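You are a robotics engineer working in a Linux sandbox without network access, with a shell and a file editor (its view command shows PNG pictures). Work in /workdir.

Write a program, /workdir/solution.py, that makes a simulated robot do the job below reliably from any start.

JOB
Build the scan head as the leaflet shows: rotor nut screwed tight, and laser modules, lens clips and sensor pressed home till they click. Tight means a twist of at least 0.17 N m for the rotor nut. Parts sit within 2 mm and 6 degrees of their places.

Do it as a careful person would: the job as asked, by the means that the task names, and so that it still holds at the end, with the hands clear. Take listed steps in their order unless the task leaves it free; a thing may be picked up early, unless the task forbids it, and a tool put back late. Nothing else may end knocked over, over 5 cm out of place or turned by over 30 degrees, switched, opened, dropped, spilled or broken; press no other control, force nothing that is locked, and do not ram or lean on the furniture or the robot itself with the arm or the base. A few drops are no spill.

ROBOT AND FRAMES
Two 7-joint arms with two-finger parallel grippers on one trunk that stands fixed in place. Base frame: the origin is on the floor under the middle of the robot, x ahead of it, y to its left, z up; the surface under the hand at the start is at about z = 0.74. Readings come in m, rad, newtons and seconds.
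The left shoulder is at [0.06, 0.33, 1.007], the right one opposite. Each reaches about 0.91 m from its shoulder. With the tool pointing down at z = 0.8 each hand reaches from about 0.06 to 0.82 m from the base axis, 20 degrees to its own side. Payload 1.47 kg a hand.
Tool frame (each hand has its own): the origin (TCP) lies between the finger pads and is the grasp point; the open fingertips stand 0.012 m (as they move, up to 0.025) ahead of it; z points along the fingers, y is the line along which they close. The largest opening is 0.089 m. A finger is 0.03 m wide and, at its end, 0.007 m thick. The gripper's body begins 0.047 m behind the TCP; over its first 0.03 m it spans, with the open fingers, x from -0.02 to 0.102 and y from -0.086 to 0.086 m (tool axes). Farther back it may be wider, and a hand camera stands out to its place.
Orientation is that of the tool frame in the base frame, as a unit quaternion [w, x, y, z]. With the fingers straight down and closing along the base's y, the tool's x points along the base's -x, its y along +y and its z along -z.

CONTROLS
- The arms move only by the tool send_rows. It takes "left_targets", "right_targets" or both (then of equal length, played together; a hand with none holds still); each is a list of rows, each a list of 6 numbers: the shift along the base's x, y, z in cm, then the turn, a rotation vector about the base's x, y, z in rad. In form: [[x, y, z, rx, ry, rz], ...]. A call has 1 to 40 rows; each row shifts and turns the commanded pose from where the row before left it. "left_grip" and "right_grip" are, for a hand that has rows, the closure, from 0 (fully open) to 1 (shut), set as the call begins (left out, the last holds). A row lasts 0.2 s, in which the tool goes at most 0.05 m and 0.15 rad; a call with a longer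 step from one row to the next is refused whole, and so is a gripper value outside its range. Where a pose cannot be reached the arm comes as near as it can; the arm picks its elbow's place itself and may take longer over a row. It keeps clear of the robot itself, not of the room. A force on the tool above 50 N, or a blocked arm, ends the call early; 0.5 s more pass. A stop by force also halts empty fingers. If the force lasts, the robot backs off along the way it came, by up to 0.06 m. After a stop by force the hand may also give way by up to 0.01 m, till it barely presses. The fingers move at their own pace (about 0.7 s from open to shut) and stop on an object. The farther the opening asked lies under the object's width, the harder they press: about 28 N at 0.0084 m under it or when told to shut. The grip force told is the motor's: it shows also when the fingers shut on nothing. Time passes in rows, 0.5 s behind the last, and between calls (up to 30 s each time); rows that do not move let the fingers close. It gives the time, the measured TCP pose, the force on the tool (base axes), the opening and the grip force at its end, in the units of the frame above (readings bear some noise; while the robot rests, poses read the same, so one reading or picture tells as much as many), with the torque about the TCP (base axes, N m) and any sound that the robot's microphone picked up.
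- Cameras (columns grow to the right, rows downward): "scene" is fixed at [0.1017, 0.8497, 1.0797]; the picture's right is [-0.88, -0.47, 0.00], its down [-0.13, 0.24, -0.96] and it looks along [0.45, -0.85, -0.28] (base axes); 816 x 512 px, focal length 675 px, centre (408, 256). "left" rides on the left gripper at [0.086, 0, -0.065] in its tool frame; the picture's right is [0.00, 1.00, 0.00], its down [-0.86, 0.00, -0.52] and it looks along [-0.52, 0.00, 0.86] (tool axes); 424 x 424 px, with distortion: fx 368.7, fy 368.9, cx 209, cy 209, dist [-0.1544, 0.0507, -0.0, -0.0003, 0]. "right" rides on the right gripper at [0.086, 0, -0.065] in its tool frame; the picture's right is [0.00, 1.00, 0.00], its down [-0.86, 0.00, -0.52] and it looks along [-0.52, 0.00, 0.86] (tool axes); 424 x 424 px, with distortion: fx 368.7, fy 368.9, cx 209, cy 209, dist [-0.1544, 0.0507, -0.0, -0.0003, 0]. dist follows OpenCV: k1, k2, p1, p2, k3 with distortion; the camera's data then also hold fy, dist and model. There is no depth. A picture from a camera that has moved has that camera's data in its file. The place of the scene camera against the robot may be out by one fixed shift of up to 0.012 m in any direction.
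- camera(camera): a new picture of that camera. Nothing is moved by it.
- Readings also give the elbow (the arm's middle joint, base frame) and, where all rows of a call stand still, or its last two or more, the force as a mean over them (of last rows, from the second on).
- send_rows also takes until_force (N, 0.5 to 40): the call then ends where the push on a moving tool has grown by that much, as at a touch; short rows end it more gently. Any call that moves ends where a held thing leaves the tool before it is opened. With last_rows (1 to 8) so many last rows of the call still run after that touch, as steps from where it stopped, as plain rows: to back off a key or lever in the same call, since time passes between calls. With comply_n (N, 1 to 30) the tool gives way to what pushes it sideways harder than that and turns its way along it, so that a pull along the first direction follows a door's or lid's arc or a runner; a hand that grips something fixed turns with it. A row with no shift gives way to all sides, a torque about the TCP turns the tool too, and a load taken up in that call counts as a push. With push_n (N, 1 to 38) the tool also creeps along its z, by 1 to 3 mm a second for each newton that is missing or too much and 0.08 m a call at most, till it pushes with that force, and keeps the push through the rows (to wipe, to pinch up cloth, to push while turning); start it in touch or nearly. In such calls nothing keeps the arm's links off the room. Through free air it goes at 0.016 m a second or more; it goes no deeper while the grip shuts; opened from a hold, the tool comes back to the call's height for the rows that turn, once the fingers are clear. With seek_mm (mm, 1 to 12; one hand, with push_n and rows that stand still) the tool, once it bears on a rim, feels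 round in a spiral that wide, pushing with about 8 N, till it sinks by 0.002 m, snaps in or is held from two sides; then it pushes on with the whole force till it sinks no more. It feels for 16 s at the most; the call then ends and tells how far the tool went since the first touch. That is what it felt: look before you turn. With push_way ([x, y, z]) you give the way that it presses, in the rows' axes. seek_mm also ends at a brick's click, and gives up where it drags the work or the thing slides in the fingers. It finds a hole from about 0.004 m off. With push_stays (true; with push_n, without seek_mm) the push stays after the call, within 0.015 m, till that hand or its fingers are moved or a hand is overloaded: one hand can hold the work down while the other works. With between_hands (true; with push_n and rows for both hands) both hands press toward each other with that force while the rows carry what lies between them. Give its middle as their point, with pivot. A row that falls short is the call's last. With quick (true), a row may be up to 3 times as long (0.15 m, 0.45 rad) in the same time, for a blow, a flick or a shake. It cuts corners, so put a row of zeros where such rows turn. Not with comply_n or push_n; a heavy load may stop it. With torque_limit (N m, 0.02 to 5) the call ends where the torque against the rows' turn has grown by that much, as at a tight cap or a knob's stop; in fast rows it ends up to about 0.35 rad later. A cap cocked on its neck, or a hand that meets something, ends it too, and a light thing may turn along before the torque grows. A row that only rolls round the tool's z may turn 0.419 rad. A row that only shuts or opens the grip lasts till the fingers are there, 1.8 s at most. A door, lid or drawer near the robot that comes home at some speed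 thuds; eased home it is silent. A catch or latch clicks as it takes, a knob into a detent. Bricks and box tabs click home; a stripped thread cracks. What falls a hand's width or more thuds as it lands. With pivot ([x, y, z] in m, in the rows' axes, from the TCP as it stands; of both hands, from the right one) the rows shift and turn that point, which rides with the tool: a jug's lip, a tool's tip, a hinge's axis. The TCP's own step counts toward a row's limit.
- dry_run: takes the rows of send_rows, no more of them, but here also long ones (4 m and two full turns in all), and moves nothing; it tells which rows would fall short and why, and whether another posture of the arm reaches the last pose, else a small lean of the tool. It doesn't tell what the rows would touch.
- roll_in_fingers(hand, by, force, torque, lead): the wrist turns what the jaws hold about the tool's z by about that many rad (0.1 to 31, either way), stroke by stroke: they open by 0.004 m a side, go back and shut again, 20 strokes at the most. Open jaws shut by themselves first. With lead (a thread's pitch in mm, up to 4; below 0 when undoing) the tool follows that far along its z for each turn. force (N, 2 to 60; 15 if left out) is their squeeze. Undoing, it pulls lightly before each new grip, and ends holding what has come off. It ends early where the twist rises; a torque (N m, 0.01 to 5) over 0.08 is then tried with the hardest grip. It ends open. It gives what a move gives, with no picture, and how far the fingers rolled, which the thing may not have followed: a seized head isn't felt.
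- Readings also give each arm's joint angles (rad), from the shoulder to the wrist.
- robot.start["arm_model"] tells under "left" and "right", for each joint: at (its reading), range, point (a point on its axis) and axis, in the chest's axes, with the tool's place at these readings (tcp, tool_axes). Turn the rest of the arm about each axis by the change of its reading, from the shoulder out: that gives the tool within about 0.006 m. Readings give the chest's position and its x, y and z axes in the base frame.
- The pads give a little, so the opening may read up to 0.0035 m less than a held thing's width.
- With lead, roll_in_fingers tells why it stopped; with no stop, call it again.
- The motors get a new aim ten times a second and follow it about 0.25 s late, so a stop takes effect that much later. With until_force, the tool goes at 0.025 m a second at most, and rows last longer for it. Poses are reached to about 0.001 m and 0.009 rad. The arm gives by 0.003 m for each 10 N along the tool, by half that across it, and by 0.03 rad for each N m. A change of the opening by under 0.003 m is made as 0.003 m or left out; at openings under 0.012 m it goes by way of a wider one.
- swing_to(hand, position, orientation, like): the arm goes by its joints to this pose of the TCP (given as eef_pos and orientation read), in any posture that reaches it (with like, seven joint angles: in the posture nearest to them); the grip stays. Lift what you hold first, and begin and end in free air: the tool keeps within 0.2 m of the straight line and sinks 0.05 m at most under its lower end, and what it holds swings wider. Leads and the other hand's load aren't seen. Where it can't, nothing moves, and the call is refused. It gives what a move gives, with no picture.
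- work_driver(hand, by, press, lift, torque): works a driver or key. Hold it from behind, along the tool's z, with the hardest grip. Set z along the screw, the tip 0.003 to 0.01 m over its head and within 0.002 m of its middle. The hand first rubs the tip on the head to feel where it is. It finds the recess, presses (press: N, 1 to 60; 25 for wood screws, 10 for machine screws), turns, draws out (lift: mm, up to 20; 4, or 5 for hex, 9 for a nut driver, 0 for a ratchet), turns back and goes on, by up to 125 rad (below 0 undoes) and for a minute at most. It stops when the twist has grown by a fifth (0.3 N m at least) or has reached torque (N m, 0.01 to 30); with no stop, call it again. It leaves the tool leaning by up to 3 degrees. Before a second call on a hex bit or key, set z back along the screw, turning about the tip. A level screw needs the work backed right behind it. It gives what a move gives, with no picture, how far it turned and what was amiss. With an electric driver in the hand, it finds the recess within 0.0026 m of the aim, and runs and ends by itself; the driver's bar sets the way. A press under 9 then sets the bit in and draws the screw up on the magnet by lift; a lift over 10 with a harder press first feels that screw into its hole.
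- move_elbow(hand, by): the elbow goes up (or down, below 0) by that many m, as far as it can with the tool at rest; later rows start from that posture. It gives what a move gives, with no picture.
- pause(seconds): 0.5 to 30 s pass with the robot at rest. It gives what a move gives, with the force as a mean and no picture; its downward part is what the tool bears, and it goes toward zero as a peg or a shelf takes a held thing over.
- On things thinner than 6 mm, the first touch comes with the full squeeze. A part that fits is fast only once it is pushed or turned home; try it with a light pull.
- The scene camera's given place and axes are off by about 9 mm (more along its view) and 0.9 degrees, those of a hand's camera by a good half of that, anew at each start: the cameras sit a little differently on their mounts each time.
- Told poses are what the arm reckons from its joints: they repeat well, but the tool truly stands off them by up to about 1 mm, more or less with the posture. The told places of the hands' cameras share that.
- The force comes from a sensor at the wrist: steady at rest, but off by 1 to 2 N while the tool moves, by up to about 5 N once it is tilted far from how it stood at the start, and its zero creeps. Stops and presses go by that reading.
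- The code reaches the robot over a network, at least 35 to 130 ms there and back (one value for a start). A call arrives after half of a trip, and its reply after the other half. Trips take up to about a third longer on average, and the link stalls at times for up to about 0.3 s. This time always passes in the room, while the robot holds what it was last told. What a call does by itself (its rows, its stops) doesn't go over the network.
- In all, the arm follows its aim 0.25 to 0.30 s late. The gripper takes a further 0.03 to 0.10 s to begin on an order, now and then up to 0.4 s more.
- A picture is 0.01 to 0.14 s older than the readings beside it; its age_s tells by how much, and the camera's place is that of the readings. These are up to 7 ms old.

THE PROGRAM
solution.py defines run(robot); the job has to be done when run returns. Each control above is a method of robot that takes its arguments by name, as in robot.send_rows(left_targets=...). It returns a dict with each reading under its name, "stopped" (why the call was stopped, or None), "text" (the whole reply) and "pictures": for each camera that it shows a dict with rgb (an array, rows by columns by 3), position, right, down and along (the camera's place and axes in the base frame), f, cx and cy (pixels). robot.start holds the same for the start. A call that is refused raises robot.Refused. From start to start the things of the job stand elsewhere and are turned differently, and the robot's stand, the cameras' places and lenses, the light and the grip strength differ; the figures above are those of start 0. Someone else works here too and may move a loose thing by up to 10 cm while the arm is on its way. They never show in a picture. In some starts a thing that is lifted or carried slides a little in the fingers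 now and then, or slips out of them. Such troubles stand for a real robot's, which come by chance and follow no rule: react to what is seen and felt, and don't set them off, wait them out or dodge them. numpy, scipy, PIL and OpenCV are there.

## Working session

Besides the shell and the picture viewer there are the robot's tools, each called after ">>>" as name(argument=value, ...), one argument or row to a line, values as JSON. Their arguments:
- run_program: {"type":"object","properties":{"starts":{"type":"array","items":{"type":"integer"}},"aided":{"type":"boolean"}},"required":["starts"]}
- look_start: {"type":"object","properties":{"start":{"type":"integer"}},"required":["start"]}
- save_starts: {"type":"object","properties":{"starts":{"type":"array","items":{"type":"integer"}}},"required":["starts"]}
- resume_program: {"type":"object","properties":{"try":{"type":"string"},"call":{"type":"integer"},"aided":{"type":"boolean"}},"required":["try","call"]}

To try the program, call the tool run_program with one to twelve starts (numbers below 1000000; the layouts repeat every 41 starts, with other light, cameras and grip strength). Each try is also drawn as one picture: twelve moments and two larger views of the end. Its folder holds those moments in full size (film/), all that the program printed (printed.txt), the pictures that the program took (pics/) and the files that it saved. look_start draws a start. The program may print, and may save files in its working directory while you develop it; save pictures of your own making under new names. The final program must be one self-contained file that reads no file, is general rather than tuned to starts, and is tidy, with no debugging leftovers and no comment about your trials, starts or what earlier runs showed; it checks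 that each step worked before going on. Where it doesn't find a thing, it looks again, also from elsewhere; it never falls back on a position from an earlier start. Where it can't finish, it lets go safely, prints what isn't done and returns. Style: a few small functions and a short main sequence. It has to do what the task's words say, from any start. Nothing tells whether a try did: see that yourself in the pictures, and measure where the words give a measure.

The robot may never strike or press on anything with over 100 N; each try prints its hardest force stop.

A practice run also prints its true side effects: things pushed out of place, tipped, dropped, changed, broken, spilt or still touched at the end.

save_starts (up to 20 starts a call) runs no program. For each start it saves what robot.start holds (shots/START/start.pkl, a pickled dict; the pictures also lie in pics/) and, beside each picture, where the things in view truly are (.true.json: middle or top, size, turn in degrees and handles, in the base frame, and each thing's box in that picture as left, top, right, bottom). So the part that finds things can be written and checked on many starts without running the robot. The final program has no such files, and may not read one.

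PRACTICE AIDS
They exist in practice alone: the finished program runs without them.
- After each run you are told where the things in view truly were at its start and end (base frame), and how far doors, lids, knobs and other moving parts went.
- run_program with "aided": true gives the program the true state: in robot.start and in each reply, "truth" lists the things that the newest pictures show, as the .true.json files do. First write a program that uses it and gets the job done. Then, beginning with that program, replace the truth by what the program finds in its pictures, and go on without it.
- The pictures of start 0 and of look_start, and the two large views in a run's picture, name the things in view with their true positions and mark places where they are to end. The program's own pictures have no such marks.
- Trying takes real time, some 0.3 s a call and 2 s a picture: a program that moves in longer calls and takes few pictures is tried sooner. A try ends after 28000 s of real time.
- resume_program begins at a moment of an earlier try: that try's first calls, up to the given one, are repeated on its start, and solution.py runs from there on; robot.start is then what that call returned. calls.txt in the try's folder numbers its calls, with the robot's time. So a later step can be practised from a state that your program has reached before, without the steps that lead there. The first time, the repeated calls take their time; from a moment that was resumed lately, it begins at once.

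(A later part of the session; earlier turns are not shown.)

```bash
cd /workdir/dev; cat src/h_travel.py src/i_acts.py src/z_main.py
```

```text
# ---------------------------------------------------------------- getting about

STRIDE = np.array([0.9, 0.9, 0.9, 0.9, 0.9, 0.9, 3])  # rad a joint in one swing


@dataclass
class Load:
    part: Part
    hold: Hold
    T: np.ndarray  # the part's pose in the tool frame


def bulk(arm):
    """Points all over the hand and what it holds, in the tool frame."""
    held = [apply(arm.load.T, arm.load.part.kind.outline[::4])] if arm.load else []
    return np.vstack([*hand_points(round(arm.width, 3), 0), *held])


def headroom(arm, relief, tools, wrists):
    return np.minimum(relief.room(moved(tools, bulk(arm)), 0.012), relief.room(wrists[:, None], 0.06) - 0.06)


def route(arm, relief, goal, height):
    """The lowest free way from over the tool to over the goal: its two ends, and postures along it."""
    ends, drawn_in = np.array([arm.aim, goal]), np.array([0, -0.4, 0, 1.2, 0, 1.5, 0])
    lowest = moved(ends, bulk(arm))[..., 2].min(1)
    for detour, level in product((False, True), BENCH_Z + np.arange(height, 0.3, 0.02)):
        tops = np.array([raised(T, rise * (rise > 0.008)) for T, rise in zip(ends, level - lowest)])
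        (first, last), _, good = arm.postures(tops)
        if np.allclose(tops[0], arm.aim):
            first = arm.reading("joint angles")
        stops = [first, *[drawn_in + q * (1, 0, 0, 0, 0, 0, 1) for q in (first, last) if detour], last]
        path = np.vstack([np.linspace(a, b, 16 * int(max(abs(b - a) / STRIDE) + 1) + 1)[1:] for a, b in zip(stops, stops[1:])])
        tools, pivots, _ = arm.chain(path)
        if (good[1] and pivots[:, 5, 0].min() > 0.1 and headroom(arm, relief, tools, pivots[:, 5]).min() > 0.014
                and moved(tools, bulk(arm))[..., 2].min() > BENCH_Z + height - 0.012):
            return tops, path[15::16]
    raise NoWay("there is no free way")


def check(stopped):
    if stopped:
        raise Trouble(f"a move was stopped: {stopped}")


def travel(arm, bench, goal, parking=False):
    """Takes the tool up, across and down to a pose, with the other arm out of the way."""
    if not parking:
        park(arm.other, bench)
    arm.parked, relief = False, bench.relief(arm.load and arm.load.part)
    for height in (0.05, 0.09, 0.15):
        with suppress(NoWay):
            (start, end), postures = route(arm, relief, goal, height)
            if not np.allclose(start, arm.aim):
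                check(arm.move(start))
            for T, joints in zip([*arm.chain(postures)[0][:-1], end], postures):
                check(arm.swing(T, joints))
            return np.allclose(end, goal) or check(arm.move(goal, until_force=8))
    arm.barred.append(arm.postures(goal[None])[0][0])
    raise NoWay("there is no free way")


def park(arm, bench):
    if not arm.parked:
        side = np.sign(arm.shoulder[1])
        travel(arm, bench, pose([0.27, 0.58 * side, 1.05], rot(Z * -0.9 * side) @ DOWN), parking=True)
        arm.parked = True


def look_at(arms, bench, spot, distance, pitches=(0, 0.25, 0.5), yaws=range(0, 360, 15)):
    """A picture of a spot from the handiest side that gives a free view; None if there is none."""
    turns = np.array([rot(Z * np.radians(yaw)) @ rot(Y * pitch) @ DOWN for pitch in pitches for yaw in yaws])
    tools = np.array([pose(spot - R @ (MOUNT[:3, 3] + distance * MOUNT[:3, 2]), R) for R in turns])
    relief, options = bench.relief(), []
    sight_lines = spot + (moved(tools, MOUNT[None, :3, 3]) - spot) * np.linspace(0.2, 0.6, 12)[:, None]
    costs = np.repeat(np.arange(len(pitches)), len(yaws)) + 3 * (relief.room(sight_lines, 0.012) < 0.012)
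    for arm in arms:
        joints, wrists, good = arm.postures(tools)
        good &= headroom(arm, relief, tools, wrists) > 0.025
        effort = 0.3 * abs(joints - arm.reading("joint angles")).max(1) + 3 * norm(spot - arm.shoulder)
        options += [(cost, arm, T) for cost, T in zip((costs + effort)[good], tools[good])]
    for _, arm, T in sorted(options, key=lambda option: option[0])[:40:8]:
        try:
            travel(arm, bench, T)
            return arm.look()
        except Trouble:
            continue


# ---------------------------------------------------------------- looking round

ROUGHLY, FROM_AFAR = spread(10, 10, 1, 1), (20, 12, 7, 4, 2, 2)


def first_sight(arms):
    """The plate's rough pose, from where the hands start, high over the bench, or else from round there."""
    views = []
    for shift in (0 * Y, 0.12 * Y, -0.24 * Y, 0.12 * Y - 0.1 * X):
        for arm in arms:
            check(arm.move(pose(shift) @ arm.aim))
            views.append(arm.look())
        plate = find_plate(views)
        if any(fit(BASE_PLATE, plate, [view], [], ROUGHLY, FROM_AFAR).evidence > 10 for view in views):
            return plate
    raise Lost("the base plate was not found")


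def calibrate(arm, bench):
    """Finds the camera's true seat on the hand, and the plate, from pictures of the plate from all sides."""
    spot, sightings = apply(bench.plate, np.array([-0.05 * np.sign(arm.shoulder[1]), -0.02, 0])), []
    for count, pitch in enumerate((0.5, -0.1, 0.2, -0.1, 0.2, 0.5, -0.1, 0.2)):
        view = look_at([arm], bench, spot, 0.22, (pitch, pitch / 2), np.arange(-30, 31, 15) + 90 * count)
        found = view and fit(BASE_PLATE, bench.plate, [view], [], ROUGHLY, FROM_AFAR)
        if found and found.share > 0.7:
            sightings.append((view, found))
            arm.correction, bench.plate = calibrated(sightings, bench.plate)
        if len(sightings) == 4:
            return
    if len(sightings) < 2:
        raise Lost("the base plate was not seen clearly")


def survey(arms, bench):
    """Calibrates both cameras, and finds the leaflet and the loose parts."""
    views = []
    for arm, side in zip(arms, (-1, 1)):
        calibrate(arm, bench)
        for x, y in ((0.03, -0.08), (0.03, 0.19), (0.3, 0.17), (0.3, -0.07)):
            views.append(look_at([arm], bench, apply(bench.plate, np.array([side * x, y, 0])), 0.34, (0.5, 0.3)))
    bench.leaflets = [find_leaflet([view for view in views[1::4] + views[2::4] if view], bench.plate)]
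    for view in filter(None, views):
        bench.notice(view)
    for kind in KINDS:
        if bench.surplus(kind) < 0:
            search(arms, bench, kind)


def plate_seen(view, bench, others):
    """The plate's pose as one picture shows it."""
    found = fit(BASE_PLATE, bench.plate, [view], others, spread(2, 1, 0.3, 0.3), (8, 5, 3, 2))
    return found.T if found.share > 0.6 else bench.plate


def all_round(arms, bench, spot):
    """Pictures of a spot from four sides, their poses put right by the plate that they show."""
    views = [look_at(arms, bench, spot, 0.25, (0.25, 0.1, 0.45), range(yaw - 30, yaw + 31, 15)) for yaw in (0, 90, 180, 270)]
    for view in filter(None, views):
        view.T = bench.plate @ inv(plate_seen(view, bench, bench.scene()[1:])) @ view.T
    return list(filter(None, views))


def hunt(arms, bench, kind, spot, reach):
    """Notes and returns a part that lies anyhow within reach of a spot, on the plate too; None if there is none."""
    spot = np.r_[spot[:2], BENCH_Z + 0.028]
    views = all_round(arms, bench, spot)
    for found in fallen_poses(views, kind, spot, reach, bench.scene(), bench.furniture()) if len(views) > 1 else []:
        flat = kind.settled(found.T)
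        part = Part(kind, found.T, perched=True) if flat is None else Part(kind, flat)
        if found.evidence > 4 and bench.admits(part):
            bench.parts.append(part)
            return part


def sits_right(part, views, bench, place):
    found = fit(part.kind.model, place, views, bench.scene(part), spread(2, 2, 6, 3), (6, 4, 3, 2, 2))
    shift = apply(found.T, part.kind.middle) - apply(place, part.kind.middle)
    return found.evidence >= 0 and norm(shift) < 1.8 * MM and norm(offset(found.T, place)[3:]) < np.radians(4.5)


def review(arms, bench, parts):
    """Looks whether parts sit right in their places; those that don't are to be taken out again."""
    views = parts and all_round(arms, bench, np.mean([part.middle for part in parts], 0))
    for part in parts:
        if views and not sits_right(part, views, bench, part.T):
            part.place, part.perched = None, True


def inspect(arms, bench, part):
    """Settles from close by what a loose part is and how it lies, from more sides if in doubt; None if it is gone."""
    if part.perched:
        bench.lose(part)
        part = hunt(arms, bench, part.kind, part.middle, 0.025)
        if not part or part.perched:
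            return part
    top = np.degrees(np.arctan2(part.T[1, 2], part.T[0, 2]))  # one that lies tells most from the side of its top
    ranked, views, others = [], [], bench.scene(part)
    for turns, distance in (([180], 0.19), ([0], 0.19), ([90, 270], 0.21), ([45, 135, 225, 315], 0.28)):
        view = look_at(arms, bench, part.middle, distance, (0, 0.2, 0.45), top + np.add.outer(turns, range(-40, 41, 20)).ravel())
        if not view:
            continue
        views.append(view)
        ranked = distinct([weighed(guess, view, others) for guess in ranked], 4 * MM, 4)
        for kinds, enough in (([part.kind], 1.7), ([k for k in KINDS if k.colour == part.kind.colour], 3)):
            if not ranked or ranked[0].evidence < enough:
                noted = weighed(Guess(part.kind, part.T, 0), view, others)
                ranked = distinct([noted, *guesses(view, part.middle, kinds, others, True)], 4 * MM, 4)
        lead = [guess.evidence for guess in ranked] + [0]
        if lead[0] > max(lead[1] + 0.9, 1.7) or (lead[0] < 0.5 and len(views) > 1):
            break
    there = bool(ranked) and ranked[0].evidence > 1.7 and bench.covers(ranked[0].T[:3, 3])
    if there:
        part.kind, part.T = ranked[0].kind, ranked[0].T
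        bench.parts = [p for p in bench.parts if p is part or p.place is not None or not p.clashes(part)]
    else:
        bench.lose(part)
    for view in views[-1:]:
        bench.notice(view, part)
    return part if there else None


def search(arms, bench, kind):
    """Looks for a missing part: among those of which there are too many, then outward from where one was lost."""
    spots = apply(bench.plate, np.array(list(product(np.linspace(-0.38, 0.38, 5), (-0.13, 0.02, 0.17, 0.3), [-0.014]))))
    spots = [np.r_[bench.lost[:2], BENCH_Z], *sorted(spots, key=lambda spot: norm(spot - bench.lost))]
    for part in bench.loose():
        if part in bench.parts and bench.surplus(part.kind) > 0 > bench.surplus(kind):
            inspect(arms, bench, part)
    for pitches, yaws in (((0.4, 0.2), range(0, 360, 15)), ((0, 0.2), range(30, 151, 15)), ((0, 0.2), range(210, 331, 15))):
        for count, spot in enumerate(spots):
            if bench.surplus(kind) >= 0:
                return
            view = look_at(arms, bench, spot, 0.29, pitches, yaws)
            if view:
                bench.notice(view)
            if bench.upset and bench.surplus(kind) < 0 and count < 12:
                hunt(arms, bench, kind, spot, 0.1)
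        bench.upset = True


# ---------------------------------------------------------------- handling parts

NUT_PITCH, NUT_THREAD, NUT_TWIST = 1.0, 6.5 * MM, 0.24  # mm a turn; how far it is screwed down; N m


def backed(tool, distance):
    """The tool's pose as far up from this one as it gets between the part's faces."""
    return pose(distance * unit(Z - tool[:3, 1] * tool[2, 1])) @ tool


def draw_back(arm, hold):
    arm.grip(hold.width + 2 * hold.gap)
    arm.move(backed(arm.aim, 0.04))


def pick(arm, bench, part, hold):
    """Takes a part, after a last look at it."""
    kind = part.kind
    arm.grip(hold.width + 2 * hold.gap)
    travel(arm, bench, backed(part.T @ hold.G, 0.035))
    found = fit(kind.model, part.T, [arm.look()], bench.scene(part), RESTING, (8, 5, 3, 2))
    doubted, part.place, part.perched = part.perched, None, True  # in doubt, till it is in the hand
    if found.share > 0.45:
        part.T = found.T
    elif found.expected > 10 and not doubted:
        raise Trouble(f"a {kind.name} doesn't lie as it seemed to")
    arm.move(backed(part.T @ hold.G, 0.028), part.T @ hold.G, until_force=5)
    if norm(offset(arm.tool, part.T @ hold.G)[:3]) < 3.5 * MM:
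        arm.grip(0)
    if abs(arm.width - hold.width) > 2.5 * MM:
        arm.barred.append(arm.reading("joint angles"))
        draw_back(arm, hold)
        raise Trouble(f"the fingers missed a {kind.name}")
    T, part.perched = inv(arm.tool) @ part.T, False
    arm.load = Load(part, hold, pose([T[0, 3], inv(hold.G)[1, 3], T[2, 3]], hold.G[:3, :3].T))


def let_go(arm):
    load, arm.load = arm.load, None
    load.part.T = arm.tool @ load.T
    draw_back(arm, load.hold)


def lower(arm, goal, start, force):
    """Lowers the held part to a pose till it bears; returns how far above that pose it is."""
    path = [raised(goal, height) @ inv(arm.load.T) for height in np.arange(start, -0.0025, -0.002)]
    arm.move(*path, until_force=force)
    return above(arm, goal)


def above(arm, goal):
    if arm.width < arm.load.hold.width - 3 * MM:
        raise Trouble(f"a {arm.load.part.kind.name} has slipped out")
    return offset(arm.tool @ arm.load.T, goal)[2]


def set_down(arm, bench, goal):
    """Leaves the held part on the bench."""
    part = arm.load.part
    travel(arm, bench, raised(goal, 0.03) @ inv(arm.load.T))
    height = lower(arm, goal, 0.016, 3)
    if height > 2.5 * MM:  # a jolt of the arm can feel like a touch
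        height = lower(arm, goal, height, 3)
    if height > 0.011:
        bench.notice(arm.look(), part)
        raise Trouble("something is in the way on the bench")
    let_go(arm)
    part.T = raised(part.T, -height)


def line_up(arm, bench, place):
    """Brings the held part over its place. Returns the place as the camera sees it from there."""
    part = arm.load.part
    travel(arm, bench, raised(place, (part.kind.entry + 9) * MM) @ inv(arm.load.T))
    view = arm.look()
    others = bench.scene(part)[1:] + [(part.kind.model, view.tool @ arm.load.T)]
    return plate_seen(view, bench, others) @ inv(bench.plate) @ place


def screw(arm):
    """Turns the nut down till the wrist feels that it is tight; takes it off again if it doesn't get there."""
    start = arm.tool
    for _ in range(4):
        stopped = arm.call("roll_in_fingers", hand=arm.side, by=22, force=25, torque=NUT_TWIST, lead=NUT_PITCH)
        arm.aim = arm.tool
        if "torque asked" in (stopped or "") and offset(start, arm.tool)[2] > 0.4 * NUT_THREAD:
            return
    for _ in range(3):
        if arm.width > arm.load.hold.width + 3 * MM:
            arm.call("roll_in_fingers", hand=arm.side, by=-31, force=40, lead=-NUT_PITCH)
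            arm.aim = arm.tool
    raise Trouble("the rotor nut did not get tight")


def sink(arm, kind, rest):
    """Lowers the held part into its place by feel, and presses it till it clicks if it is to."""
    arm.heard = ""
    if lower(arm, rest, (kind.entry + 4) * MM - NUT_THREAD * (kind is NUT), 4) > 1.5 * MM or kind.clicks:
        arm.move(arm.aim, push_n=18 if kind.clicks else 8, seek_mm=3)
    if kind.clicks and "snap" not in arm.heard and above(arm, rest) < 6 * MM:
        arm.move(*[arm.aim] * 8, push_n=30)
    if "snap" not in arm.heard and (above(arm, rest) > 4.5 * MM or kind.clicks):
        raise Trouble(f"a {kind.name} did not go in")


def put_in(arm, bench, place, number):
    """Puts the held part into its place by sight and feel, lets go and checks it."""
    part, kind = arm.load.part, arm.load.part.kind
    seen = line_up(arm, bench, place)
    sink(arm, kind, raised(seen, NUT_THREAD * (kind is NUT)))
    if kind is NUT:
        screw(arm)
    let_go(arm)
    part.T, part.place = place, number
    if not (kind.clicks or kind is NUT or sits_right(part, [arm.look()], bench, seen)):
        review([arm, arm.other], bench, [part])


def recover(arm, bench):
    """Leaves the hand empty after a step that went wrong, and finds what has slipped out of it."""
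    part, bench.upset = arm.load.part, True
    for seed in range(4):
        part.T = arm.tool @ arm.load.T
        arm.grip(0)
        if arm.width < 2 * MM:
            let_go(arm)
            bench.lose(part)
            bench.jolted = [near for near in bench.near(bench.lost, 0.09) if near.kind in UNFASTENED]
            return hunt([arm, arm.other], bench, part.kind, bench.lost, 0.09)
        goal = spare_spot(arm, bench, part, arm.load.hold, seed)
        if goal is not None:
            with suppress(Trouble):
                return set_down(arm, bench, goal)
    arm.move(raised(arm.aim, BENCH_Z - part.middle[2]), until_force=3)
    let_go(arm)
    part.perched = True


# ---------------------------------------------------------------- the job

def next_part(arms, bench, turn):
    """The part to move next, freshly seen: one that has fallen on something, or else one that is due."""
    if bench.jolted and not any(part.perched for part in bench.parts):
        review(arms, bench, [part for part in bench.jolted if part.place is not None])
        bench.jolted = []
    kind = bench.due()[0]
    if bench.surplus(kind) < 0:
        search(arms, bench, kind)
    if bench.surplus(kind) < 0:
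        raise Lost(f"a {kind.name} was not found")
    parts = [part for part in bench.parts if part.perched] or sorted(
        bench.loose(kind), key=lambda part: norm(part.middle - bench.plate[:3, 3]) - part.T[2, :3] @ (0, 0.5, 1))
    part = inspect(arms, bench, parts[turn % len(parts)])
    return part if part and (part.perched or part.kind is kind) else None


def carry_out(bench, step):
    pick(step.arm, bench, step.part, step.hold)
    if step.place is None:
        set_down(step.arm, bench, step.goal)
    else:
        put_in(step.arm, bench, step.goal, step.place)


def making_room(arms, bench, part):
    """Takes away the parts that hem another in and aren't fast, till there is a way out for it; returns that."""
    for other in sorted(bench.near(part.middle, part.kind.radius + 0.04), key=lambda p: norm(p.middle - part.middle))[1:]:
        if other in bench.parts and other.place is None:
            other = inspect(arms, bench, other)
        if other in bench.parts and (other.place is None or other.kind in UNFASTENED) and not way_out(arms, bench, part):
            step = way_out(arms, bench, other)
            if step:
                carry_out(bench, step)
    return part in bench.parts and way_out(arms, bench, part)


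def advance(arms, bench, turn):
    """Makes one move: a part goes into its place, or onto the bench for a better hold."""
    part = next_part(arms, bench, turn)
    if not part:
        return
    step = (not part.perched and next_step(arms, bench, part)) or way_out(arms, bench, part) or making_room(arms, bench, part)
    if not step:
        for arm in arms:
            arm.barred.clear()
        raise Trouble(f"there is no way to take a {part.kind.name}")
    carry_out(bench, step)


def install(arms, bench):
    """Gets one more part into its place, trying again where a move goes wrong."""
    due, setbacks = len(bench.due()), 0
    for _ in range(30):
        try:
            advance(arms, bench, setbacks // 2)
        except Trouble:
            setbacks += 1
            for arm in arms:
                if arm.load:
                    recover(arm, bench)
        if len(bench.due()) < due:
            for arm in arms:
                arm.barred.clear()
            return
    raise Lost(f"a {bench.due()[0].name} could not be put in")


def run(robot):
    arms = left, right = Arm(robot, "left"), Arm(robot, "right")
    left.other, right.other, bench = right, left, None
    try:
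        bench = Bench(first_sight(arms))
        survey(arms, bench)
        while bench.due():
            install(arms, bench)
    except (Lost, Trouble) as reason:
        print(f"Stopped: {reason}. Not put in:", ", ".join(kind.name for kind in (bench.due() if bench else KINDS)))
    for arm in arms if bench else []:
        with suppress(Trouble):
            park(arm, bench)
```

```bash
cd /workdir/dev; cat src/b_shapes.py src/c_sight.py
```

```text
# ---------------------------------------------------------------- shapes

BENCH, PLATE, WHITE, BLACK, RED, METAL, BRASS, SHINY, GREY = range(9)
TONES = np.array([  # colour under the room's amber light: of a side, and of a top
    [(205, 88, 30), (205, 88, 30)], [(190, 80, 35), (255, 190, 95)],
    [(215, 105, 52), (250, 190, 95)], [(50, 12, 14), (85, 25, 22)],
    [(200, 8, 12), (255, 35, 60)], [(220, 115, 45), (220, 115, 45)],
    [(200, 100, 35), (255, 180, 110)], [(140, 140, 255), (255, 255, 255)], [(60, 12, 12), (135, 38, 22)]], float)
UPRIGHT = (0, 2, 1)  # axes for an outline that is drawn in x and z
INK = 0.004          # mm that a flat mark stands out


def prism(outline, low, high, material, axes=(0, 1, 2)):
    """A convex piece: two rings of corners and a material."""
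    rings = np.zeros((2, len(outline), 3))
    rings[..., axes[:2]] = outline
    rings[..., axes[2]] = [[low], [high]]
    return rings * MM, material


def mirrored(*right_half):
    """The outline that has these corners and their mirror images in x."""
    half = np.array(right_half, float)
    return np.vstack([half, half[::-1] * (-1, 1)])


def box(x0, x1, y0, y1, z0, z1, material=BLACK):
    return prism([(x0, y0), (x1, y0), (x1, y1), (x0, y1)], z0, z1, material)


def disc(radius, corners=20, at=(0, 0)):
    angles = np.arange(corners) * 2 * np.pi / corners
    return np.c_[np.cos(angles), np.sin(angles)] * radius + at


def grown(outline, by):
    along = unit(np.roll(outline, -1, 0) - outline)
    out = np.c_[along[:, 1], -along[:, 0]]
    before = np.roll(out, 1, 0)
    return outline + by * (out + before) / (1 + (out * before).sum(1))[:, None]


def placed(pieces, T):
    return [(apply(T, rings), material) for rings, material in pieces]


def wall(inner, outer, height, material):
    return [prism([inner[i - 1], outer[i - 1], outer[i], inner[i]], 0, height, material) for i in range(len(inner))]


class Model:
    """Convex pieces, kept as planes (to cast rays) and as points along their edges."""

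    def __init__(self, pieces, spacing=1.5 * MM):
        self.materials = np.array([material for _, material in pieces])
        self.middles = np.array([rings.mean((0, 1)) for rings, _ in pieces])
        self.radii = np.array([norm(r - r.mean((0, 1)), axis=2).max() for r, _ in pieces])
        self.hulls = [rings.reshape(-1, 3) for rings, _ in pieces]
        self.corners = np.vstack(self.hulls)
        self.planes, starts, ends = [], [], []
        for middle, ((a, b), _) in zip(self.middles, pieces):
            cap = np.cross(a[1] - a[0], a[2] - a[0])
            normals = unit(np.vstack([np.cross(np.roll(a, -1, 0) - a, b - a), cap, cap]))
            on = np.vstack([a, a[0], b[0]])
            normals *= np.sign(((on - middle) * normals).sum(1))[:, None]
            self.planes.append(np.c_[normals, (normals * on).sum(1)])
            starts += [a, b, a]
            ends += [np.roll(a, -1, 0), np.roll(b, -1, 0), b]
        starts, runs = np.vstack(starts), np.vstack(ends) - np.vstack(starts)
        counts = (norm(runs, axis=1) / spacing + 0.6).astype(int)
        edge = np.repeat(np.arange(len(runs)), counts)
        share = (np.arange(len(edge)) - (np.cumsum(counts) - counts)[edge] + 0.5) / counts[edge]
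        self.points = starts[edge] + runs[edge] * share[:, None]
        self.tangents = unit(runs[edge])


MIRROR_FOOT = mirrored((14, -6), (8, 6))
COLLIMATOR_FOOT = mirrored((12, -6), (12, 6))
LASER_FOOT = mirrored((10, -20), (10, 10.5), (5, 20))
SENSOR_FOOT = mirrored((9, -9), (9, 3), (3, 9))
LENS_BULGE = [(side * x, side * (6.9 + 5 * (1 - (x / 27.8) ** 2)))
              for side in (-1, 1) for x in np.linspace(-27.8, 27.8, 9)]
COLUMNS, SPINDLE = (-135, -85, -35, 15), (105, 62)
BENCH_Z, PLATE_THICKNESS = 0.74, 14 * MM


def seat(x, y, z=0, degrees=0):
    return pose(np.array([x, y, z]) * MM) @ spin(degrees)


@dataclass(eq=False)
class Kind:
    """A sort of part. Its frame stands in the middle of its foot, z up."""
    name: str
    solids: list       # what the fingers meet
    marks: list        # what only shows
    seats: list        # its places on the plate
    folds: int         # how many turns about z look the same
    rests: list        # the directions that are up when it is laid out
    falls: list        # others that can be up after a fall
    grips: list        # lines to shut the fingers along, those good for fitting first
    fitting: int       # how many of the grips are good for fitting
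    bare: float        # mm of its foot that the fingers leave free while fitting
    entry: float       # mm above its place at which it meets the rim or the shaft
    clicks: bool = False

    def __post_init__(self):
        pieces, body, material = self.solids + self.marks, Model(self.solids, MM), self.solids[0][1]
        self.model, self.coarse = Model(pieces), Model(pieces, 3 * MM)
        self.colour = {SHINY: WHITE, GREY: BLACK}.get(material, material)
        self.body, self.outline = body.corners, np.vstack([body.corners, body.points])
        self.middle = (self.body.min(0) + self.body.max(0)) / 2
        self.radius = norm(self.body - self.middle, axis=1).max()

    def resting(self, up, x, y, degrees):
        """Its pose on the bench, with its middle over x, y."""
        R = rot(Z * np.radians(degrees)) @ align(up, Z)
        return pose([x, y, BENCH_Z - (self.body @ up).min()] - R @ self.middle * (1, 1, 0), R)

    def lies(self, x, y, fallen):
        """Its poses on the bench over x, y, a small turn apart; with those after a fall, if asked."""
        return [self.resting(up, x, y, degrees) for up in self.rests + self.falls * fallen
                for degrees in np.arange(0, 360 / self.folds if up[2] else 360, np.degrees(0.0045 / self.radius))]

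    def settled(self, T):
        """The pose in which it rests on the bare bench, if there is one close to this; else None."""
        up, middle = max(self.rests + self.falls, key=lambda up: up @ T[2, :3]), apply(T, self.middle)
        turn = rotvec(align(T[:3, :3] @ up, Z) @ T[:3, :3] @ align(up, Z).T)
        flat = self.resting(up, *middle[:2], np.degrees(turn[2]))
        return flat if up @ T[2, :3] > 0.994 and norm(apply(flat, self.middle) - middle) < 3 * MM else None

    def holds_point(self, T, point):
        """Whether in this pose a point lies within its box."""
        return (abs(apply(inv(T), point) - self.middle) < np.ptp(self.body, axis=0) / 2 + 2 * MM).all()

    def alike(self, A, B, within):
        """Whether two poses of it look the same."""
        return cdist(apply(A, self.model.corners), apply(B, self.model.corners)).min(1).max() < within


MIRROR = Kind(
    "beam mirror", [prism(MIRROR_FOOT, 0, 34, WHITE)],
    [box(-10.9, 10.9, -5, -2.8, 34, 34.5), box(-10.7, 10.7, -6.4, -6, 10.7, 31.1),
     box(-9.2, 9.2, -6.4 - INK, -6, 12.2, 29.6, METAL),
     *[prism(disc(2.3, 8, (x, 24.5)), 6, 6.6, BLACK, UPRIGHT) for x in (-4, 4)]],
    [seat(x, 45, 0, 45) for x in COLUMNS], 1, [Z], [-Z, Y, -Y, X, -X, unit(2 * X - Y), unit(-2 * X - Y)], [Y, X, Z], 1, 17, 7)
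COLLIMATOR = Kind(
    "collimator lens", [prism(mirrored((12, 0), (12, 31.2), (11.2, 32)), -6, 6, BLACK, UPRIGHT),
                        *[prism(disc(8.9, 16, (0, 22)), s * 6, s * 6.9, METAL, UPRIGHT) for s in (-1, 1)]], [],
    [seat(x, -10) for x in COLUMNS], 2, [Z], [-Z, Y, X], [X, Y, Z], 1, 16, 7)
LASER = Kind(
    "laser module", [prism(LASER_FOOT, 0, 30, RED), prism(disc(4, 16, (0, 20)), 20, 22.8, RED, UPRIGHT)],
    [box(-7.9, 7.9, -15.1, 6.8, 29, 30 + INK, WHITE), prism([(-7.2, -7), (7.2, -7), (0, 5.8)], 29, 30 + 2 * INK, BLACK),
     prism(disc(4, 16, (0, 20)), 22.8, 22.8 + INK, BRASS, UPRIGHT), prism(disc(2, 8, (0, 20)), 22, 22.8 + 2 * INK, BLACK, UPRIGHT)],
    [seat(x, -70) for x in COLUMNS], 1, [Z, X, -X], [-Z, Y], [X, Z], 1, 14, 7, True)
FACETS = [rot(Z * np.pi / 8 * k) @ X for k in (1, 3, 5, 7)]
POLYGON = Kind(
    "polygon mirror", [prism(disc(27, 8), 0, 12, SHINY)],
    [prism(disc(18.9, 32), -INK, 12 + INK, WHITE), prism(disc(4.5, 16), -2 * INK, 12 + 2 * INK, BLACK)],
    [seat(*SPINDLE, 13.5)], 8, [Z], FACETS[:1], FACETS + [Z], 4, 2, 32)
AROUND = [rot(Z * np.pi / 6 * k) @ X for k in range(6)]
RING = Kind(
    "clamp ring", wall(disc(4.4, 24), disc(13.1, 24), 7.7, GREY), [],
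    [seat(*SPINDLE, 25.5)], 12, [Z], [X], AROUND + [Z], 6, 1.5, 20)
NUT = Kind(
    "rotor nut", [prism(disc(11.7, 24), 0, 16, WHITE)], [prism(disc(4.5, 16), -INK, 16 + INK, BLACK)],
    [seat(*SPINDLE, 33.5)], 12, [Z], [X], AROUND + [Z], 6, 3, 12)
LENS = Kind(
    "long scan lens", [box(-45, 45, -6.9, 6.9, 0, 26, WHITE), prism(LENS_BULGE, 0, 26, WHITE)], [],
    [seat(100, -22)], 2, [Z], [Y, X], [Y, Z], 1, 9, 25.6)
CLIP = Kind(
    "lens clip", [box(-6.9, 6.9, -14.9, 14.9, 14.3, 17.8, RED), *[box(-6.9, 6.9, s * 11.7, s * 14.9, 0, 14.3, RED) for s in (-1, 1)]], [],
    [seat(x, -22, 12.1) for x in (60, 140)], 2, [Z, X], [-Z, Y], [Y, X], 1, 11.7, 13.5, True)
SENSOR = Kind(
    "sensor", [prism(SENSOR_FOOT, 0, 30, WHITE)],
    [box(-1.9, 1.9, 9, 9.3, 12.8, 26), prism([(-4.9, -5), (4.9, -5), (0, 5.7)], 29, 30 + INK, BLACK)],
    [seat(143, -82)], 1, [Z, X, -X], [-Z, Y, -Y, unit(X - Y), unit(-X - Y)], [X, Y, Z], 2, 14, 7, True)
KINDS = [MIRROR, COLLIMATOR, LASER, POLYGON, RING, NUT, LENS, CLIP, SENSOR]  # the leaflet's order
UNFASTENED = (MIRROR, COLLIMATOR)                                            # these only stand in their sockets


def fittings():
    """What stands on the bare plate: the spindle, the sockets and the brackets of the long lens."""
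    pieces = [prism(disc(19.9, 32, SPINDLE), 0, 13.4, BLACK), prism(disc(4, 12, SPINDLE), 13.4, 45.5, METAL)]
    for kind, foot in ((MIRROR, MIRROR_FOOT), (COLLIMATOR, COLLIMATOR_FOOT),
                       (LASER, LASER_FOOT), (SENSOR, SENSOR_FOOT)):
        for place in kind.seats:
            pieces += placed(wall(grown(foot, 0.43), grown(foot, 3.8), 7, BLACK), place)
    bracket = [box(45.45, 50.3, -11.4, 11.4, 0, 25.6)]
    for s in (-1, 1):
        bracket += [box(29.7, 50.3, s * 7.3, s * 11.4, 0, 25.6),
                    *[box(x, x + 2.7, s * 11.4, s * 14.2, 0, 22.8) for x in (29.7, 47.6)]]
    return pieces + placed(bracket, LENS.seats[0]) + placed(bracket, LENS.seats[0] @ spin(180))


BASE_PLATE = Model([box(-164.2, 164.2, -104.2, 104.2, -14, 0, PLATE), *fittings()], 2 * MM)


def leaning_card(x0, x1, y):
    """The room that a leaflet on its stand takes, in slices, from its lower edge back."""
    return [box(x0, x1, y + d, y + d + 10, -14, min(1.75 * d + 8, 255)) for d in range(0, 170, 10)]


LEAFLET = Model(leaning_card(-215, 215, -2), 1)
FURNITURE = Model([  # what stands fixed round the plate: a tray, a rig, another leaflet, the next table's work
    box(368, 492, -62, 62, -14, 22), box(512, 800, -100, 100, -14, 250), *leaning_card(365, 800, 190),
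    box(-540, -460, -40, 170, -14, 50), box(-800, -540, -200, 400, -14, 200)], 1)


def fingertip(width):
    """How far ahead of the TCP the fingers end at this opening."""
    return np.sqrt(0.055 ** 2 - (width - 0.018) ** 2 / 4) - 0.030


def hand_pieces(width, gap=0):
    """Boxes round the fingers, as they open from this width by a gap a side, and round the rest of the hand."""
    shut, w, tip = width / MM / 2, (width / 2 + gap) / MM, fingertip(width) / MM
    fingers = [box(-16, 16, side * shut, side * (w + thickness), tip - back, tip - front)
               for side in (-1, 1) for thickness, front, back in ((7.5, 0, 6), (11, 5, 13), (14, 12, 45))]
    return fingers, [box(-18, 18, -w - 24, w + 24, -60, tip - 40), box(-20, 20, -w - 42, w + 42, -100, tip - 54),
                     box(-38, 38, -54, 54, -150, -77), box(62, 103, -22, 22, -88, -47),
                     box(30, 80, -12, 12, -135, -62), box(-50, 50, -50, 50, -290, -150)]


# ---------------------------------------------------------------- sight

GAMMA = 2.2


def cast(eye, rays, scene):
    """The depth and the colour that each ray meets in a list of (model, pose)."""
    depth, colour = np.full(len(rays), np.inf), np.tile(TONES[BENCH, 0], (len(rays), 1))
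    axis = unit(rays.sum(0))
    fan = norm(rays - axis, axis=1).max(initial=0)
    for model, T in scene:
        origin = (eye - T[:3, 3]) @ T[:3, :3]
        to = model.middles - origin
        far = norm(to, axis=1)
        aside = norm(to - far[:, None] * (axis @ T[:3, :3]), axis=1)
        for piece in np.flatnonzero(aside < 1.2 * model.radii + fan * far):
            ray = np.flatnonzero((rays @ (T[:3, :3] @ to[piece])) ** 2 > far[piece] ** 2 - model.radii[piece] ** 2)
            if len(ray):
                planes, (side, top) = model.planes[piece], TONES[model.materials[piece]]
                normals = planes[:, :3] @ T[:3, :3].T
                slope = normals @ rays[ray].T + 1e-12
                t = (planes[:, 3] - planes[:, :3] @ origin)[:, None] / slope
                entering = np.where(slope < 0, t, -np.inf)
                first, last = entering.max(0), np.where(slope > 0, t, np.inf).min(0)
                hit = (first > 0) & (first < np.minimum(last, depth[ray]))
                up = np.maximum(normals[entering[:, hit].argmax(0), 2:], 0)
                depth[ray[hit]], colour[ray[hit]] = first[hit], side + up * (top - side)
    return depth, colour


def sample(image, pixels, smooth=cv2.INTER_LINEAR):
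    return cv2.remap(image, pixels.astype(np.float32), None, smooth, borderMode=cv2.BORDER_REPLICATE)


def bench_colour(rgb):
    """The commonest of these colours that isn't as pale as the plate or the leaflet."""
    greens = np.linspace(45, 125, 41)
    votes = np.exp(-np.square((rgb[:, 1, None] - greens) / 8)).sum(0)
    return np.median(rgb[abs(rgb[:, 1] - greens[votes.argmax()]) < 15], axis=0)


class View:
    """A hand camera's picture, free of distortion, with the camera's pose T."""
    SIZE, CENTRE = 464, 231.5

    def __init__(self, picture, width, correction):
        self.f = f = picture["f"]
        lens = np.array([[f, 0, picture["cx"]], [0, picture["fy"], picture["cy"]], [0, 0, 1]])
        ideal = np.array([[f, 0, self.CENTRE], [0, f, self.CENTRE], [0, 0, 1]])
        source = cv2.initUndistortRectifyMap(lens, np.array(picture["dist"], float), None, ideal,
                                             (self.SIZE, self.SIZE), cv2.CV_32FC2)[0]
        light = sample((picture["rgb"].astype(np.float32) / 255) ** GAMMA, source, cv2.INTER_CUBIC)
        axes = np.array([picture["right"], picture["down"], picture["along"]]).T
        self.told = pose(picture["position"], rot(rotvec(axes)))
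        self.tool, self.T = self.told @ inv(MOUNT), self.told @ correction
        self.fingers = (Model(hand_pieces(width)[0], 1), self.tool)
        self.valid = ((source > 2) & (source < len(picture["rgb"]) - 3)).all(2).astype(np.uint8)
        self.open = self.clear_of([])
        rgb = 255 * cv2.GaussianBlur(np.maximum(light, 0), (0, 0), 0.6) ** (1 / GAMMA)
        bench = bench_colour(rgb[self.open > 0][::13])
        gain = np.float32((215, 95, 27) / bench).clip(0.85, 1.5)  # evens out the light and the colour cast
        self.rgb, self.bench, self.blurred = rgb * gain, bench * gain, {}
        self.light = (self.rgb / 255) ** GAMMA

    def clear_of(self, scene):
        """1 for the pixels that show neither the fingers nor anything of the scene, 0 for the others."""
        mask = self.valid.copy()
        for model, T in [self.fingers, *scene]:
            for corners in model.hulls:
                cv2.fillConvexPoly(mask, cv2.convexHull(self.project(apply(T, corners)).astype(np.int32)), 0)
        return mask

    @property
    def eye(self):
        return self.T[:3, 3]

    def project(self, points):
        seen = (points - self.eye) @ self.T[:3, :3]
        return seen[..., :2] / np.maximum(seen[..., 2:], 0.01) * self.f + self.CENTRE

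    def rays(self, pixels):
        return unit(np.insert(pixels - self.CENTRE, 2, self.f, -1)) @ self.T[:3, :3].T

    def shows(self, points, mask):
        """For each point, whether it falls on a set pixel of the mask."""
        u, v = np.moveaxis(np.clip(self.project(points) + 0.5, 0, self.SIZE - 1).astype(int), -1, 0)
        return mask[v, u] > 0

    def slopes(self, distance):
        """The slopes of the colours along the rows and columns, blurred by about a mm at that distance."""
        blur = max(round(self.f * MM / distance), 1)
        if blur not in self.blurred:
            soft = cv2.GaussianBlur(self.rgb, (0, 0), blur)
            self.blurred[blur] = np.dstack(np.gradient(soft, axis=(1, 0))) * np.float32(np.hypot(blur, 1.2) / 18)
        return self.blurred[blur]

    def edges(self, model, T, others):
        """The model's edge points that should show: each with its way across the edge, the change
        of colour there, and whether it is shiny, so that the change may go either way."""
        points = apply(T, model.points)
        across = np.cross(unit(points - self.eye), model.tangents @ T[:3, :3].T)
        keep = self.shows(points, self.valid) & (norm(across, axis=1) > 0.3) & (points[:, 2] > BENCH_Z + 2 * MM)
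        points, across = points[keep], unit(across[keep])
        rays = unit(points - self.eye) + across * np.array([-1.6, -0.03, 0.03, 1.6])[:, None, None] / self.f
        depth, colour = cast(self.eye, unit(rays).reshape(-1, 3), [(model, T), self.fingers, *others])
        steps = np.diff(colour.reshape(4, -1, 3), axis=0)
        before, step, after = norm(steps, axis=2)
        keep = abs(depth.reshape(4, -1)[1:3].min(0) - norm(points - self.eye, axis=1)) < 0.5 * MM
        keep &= (step > 45) & (np.maximum(before, after) < 0.45 * step)
        shiny = (colour[:, 2] > 254).reshape(4, -1).any(0)[keep, None]
        hue = unit(np.where(shiny, (2, 2, 1), steps[1, keep]))
        return apply(inv(T), points[keep]), across[keep] @ T[:3, :3], hue, shiny

    def match(self, T, edges, reach):
        """For each edge point: how its place goes with a nudge to T, how far off it is seen, how clearly."""
        points, across, hue = apply(T, edges[0]), edges[1] @ T[:3, :3].T, edges[2][..., None]
        if not len(points):
            return np.zeros((0, 6)), np.zeros(0), np.zeros(0)
        plane = across @ self.T[:3, :2]
        normal, steps = unit(plane)[:, None], np.arange(-reach - 1, reach + 1.01, 0.5)
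        line = self.project(points)[:, None] + normal * steps[:, None]
        profile = sum(sample(self.light, line + k * normal[..., ::-1] * (1, -1), cv2.INTER_CUBIC) for k in (-1, 0, 1)) / 3
        profile /= np.sqrt(profile.mean(1, keepdims=True) + 0.01)
        rise = ((profile[:, 2:] - profile[:, :-2]) @ hue)[..., 0]
        rise = np.where(edges[3], abs(rise), rise)
        left, middle, right, steps = rise[:, :-2], rise[:, 1:-1], rise[:, 2:], steps[2:-2]
        peaks = middle * ((middle >= left) & (middle > right))
        best = np.arange(len(points)), (peaks * np.exp(-0.5 * (steps / reach) ** 2)).argmax(1)
        bend = np.minimum(left[best] + right[best] - 2 * middle[best], -1e-9)
        distance = steps[best[1]] + 0.5 * np.clip((left[best] - right[best]) / bend / 2, -1, 1)
        slope = across * (self.f / ((points - self.eye) @ self.T[:3, 2]) / norm(plane, axis=1))[:, None]
        return np.c_[slope, np.cross(points - T[:3, 3], slope)], distance, np.clip((peaks[best] - 0.015) / 0.045, 0, 1)


@dataclass
class Fit:
    T: np.ndarray
    doubt: np.ndarray  # the covariance of a nudge to T
    expected: int      # how many edge points should show
    share: float       # the share of them that does

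    @property
    def evidence(self):
        return np.sqrt(self.expected) * (self.share - 0.4)


def fit(model, T, views, others, spread, reaches=(5, 3, 2), axes=np.eye(3)):
    """Lays a model's edges on those in the pictures; T may be off by spread, along and about the axes."""
    frame, start = np.kron(np.eye(2), axes), T
    prior = frame @ np.diag(1 / np.square(spread)) @ frame.T
    for count, reach in enumerate(reaches):
        if count % 3 == 0:
            edges = [view.edges(model, T, others) for view in views]
        matches = [view.match(T, its_edges, reach) for view, its_edges in zip(views, edges)]
        slopes, distances, clarity = map(np.concatenate, zip(*matches))
        step = np.zeros(6)
        for tolerance in np.geomspace(reach / 2, reach / 6, 5):
            weighted = slopes.T * clarity / (1 + ((distances - slopes @ step) / tolerance) ** 2)
            doubt = inv(weighted @ slopes + prior)
            step = doubt @ (weighted @ distances + prior @ offset(start, T))
        T = nudged(T, step)
    found = clarity @ (abs(distances - slopes @ step) < 1)
    return Fit(T, doubt, len(clarity), found / max(len(clarity), 1))


def spread(level, height, tilt, turn):
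    """Six doubts from mm across and along z, and degrees of tilt and of turn."""
    return np.r_[np.array([level, level, height]) * MM, np.radians([tilt, tilt, turn])]


def calibrated(sightings, plate):
    """The camera's true seat on the hand and the plate's pose, from (view, fit of the plate) pairs."""
    arm_noise = np.diag(np.square(spread(0.4, 0.4, 0.08, 0.08)))
    plate = pose([*plate[:2, 3], BENCH_Z + PLATE_THICKNESS], align(plate[:3, 2], Z) @ plate[:3, :3])

    def misfit(x):
        correction, moved = nudged(np.eye(4), x[:6]), nudged(plate, x[6:])
        return np.concatenate([x / np.r_[spread(6, 6, 0.6, 0.6), spread(30, 1, 0.05, 5)]] + [
            np.linalg.solve(np.linalg.cholesky(found.doubt + arm_noise),
                            offset(view.told @ correction @ inv(view.T) @ found.T, moved))
            for view, found in sightings])

    x = least_squares(misfit, np.zeros(12), x_scale=MM).x
    return nudged(np.eye(4), x[:6]), nudged(plate, x[6:])
```

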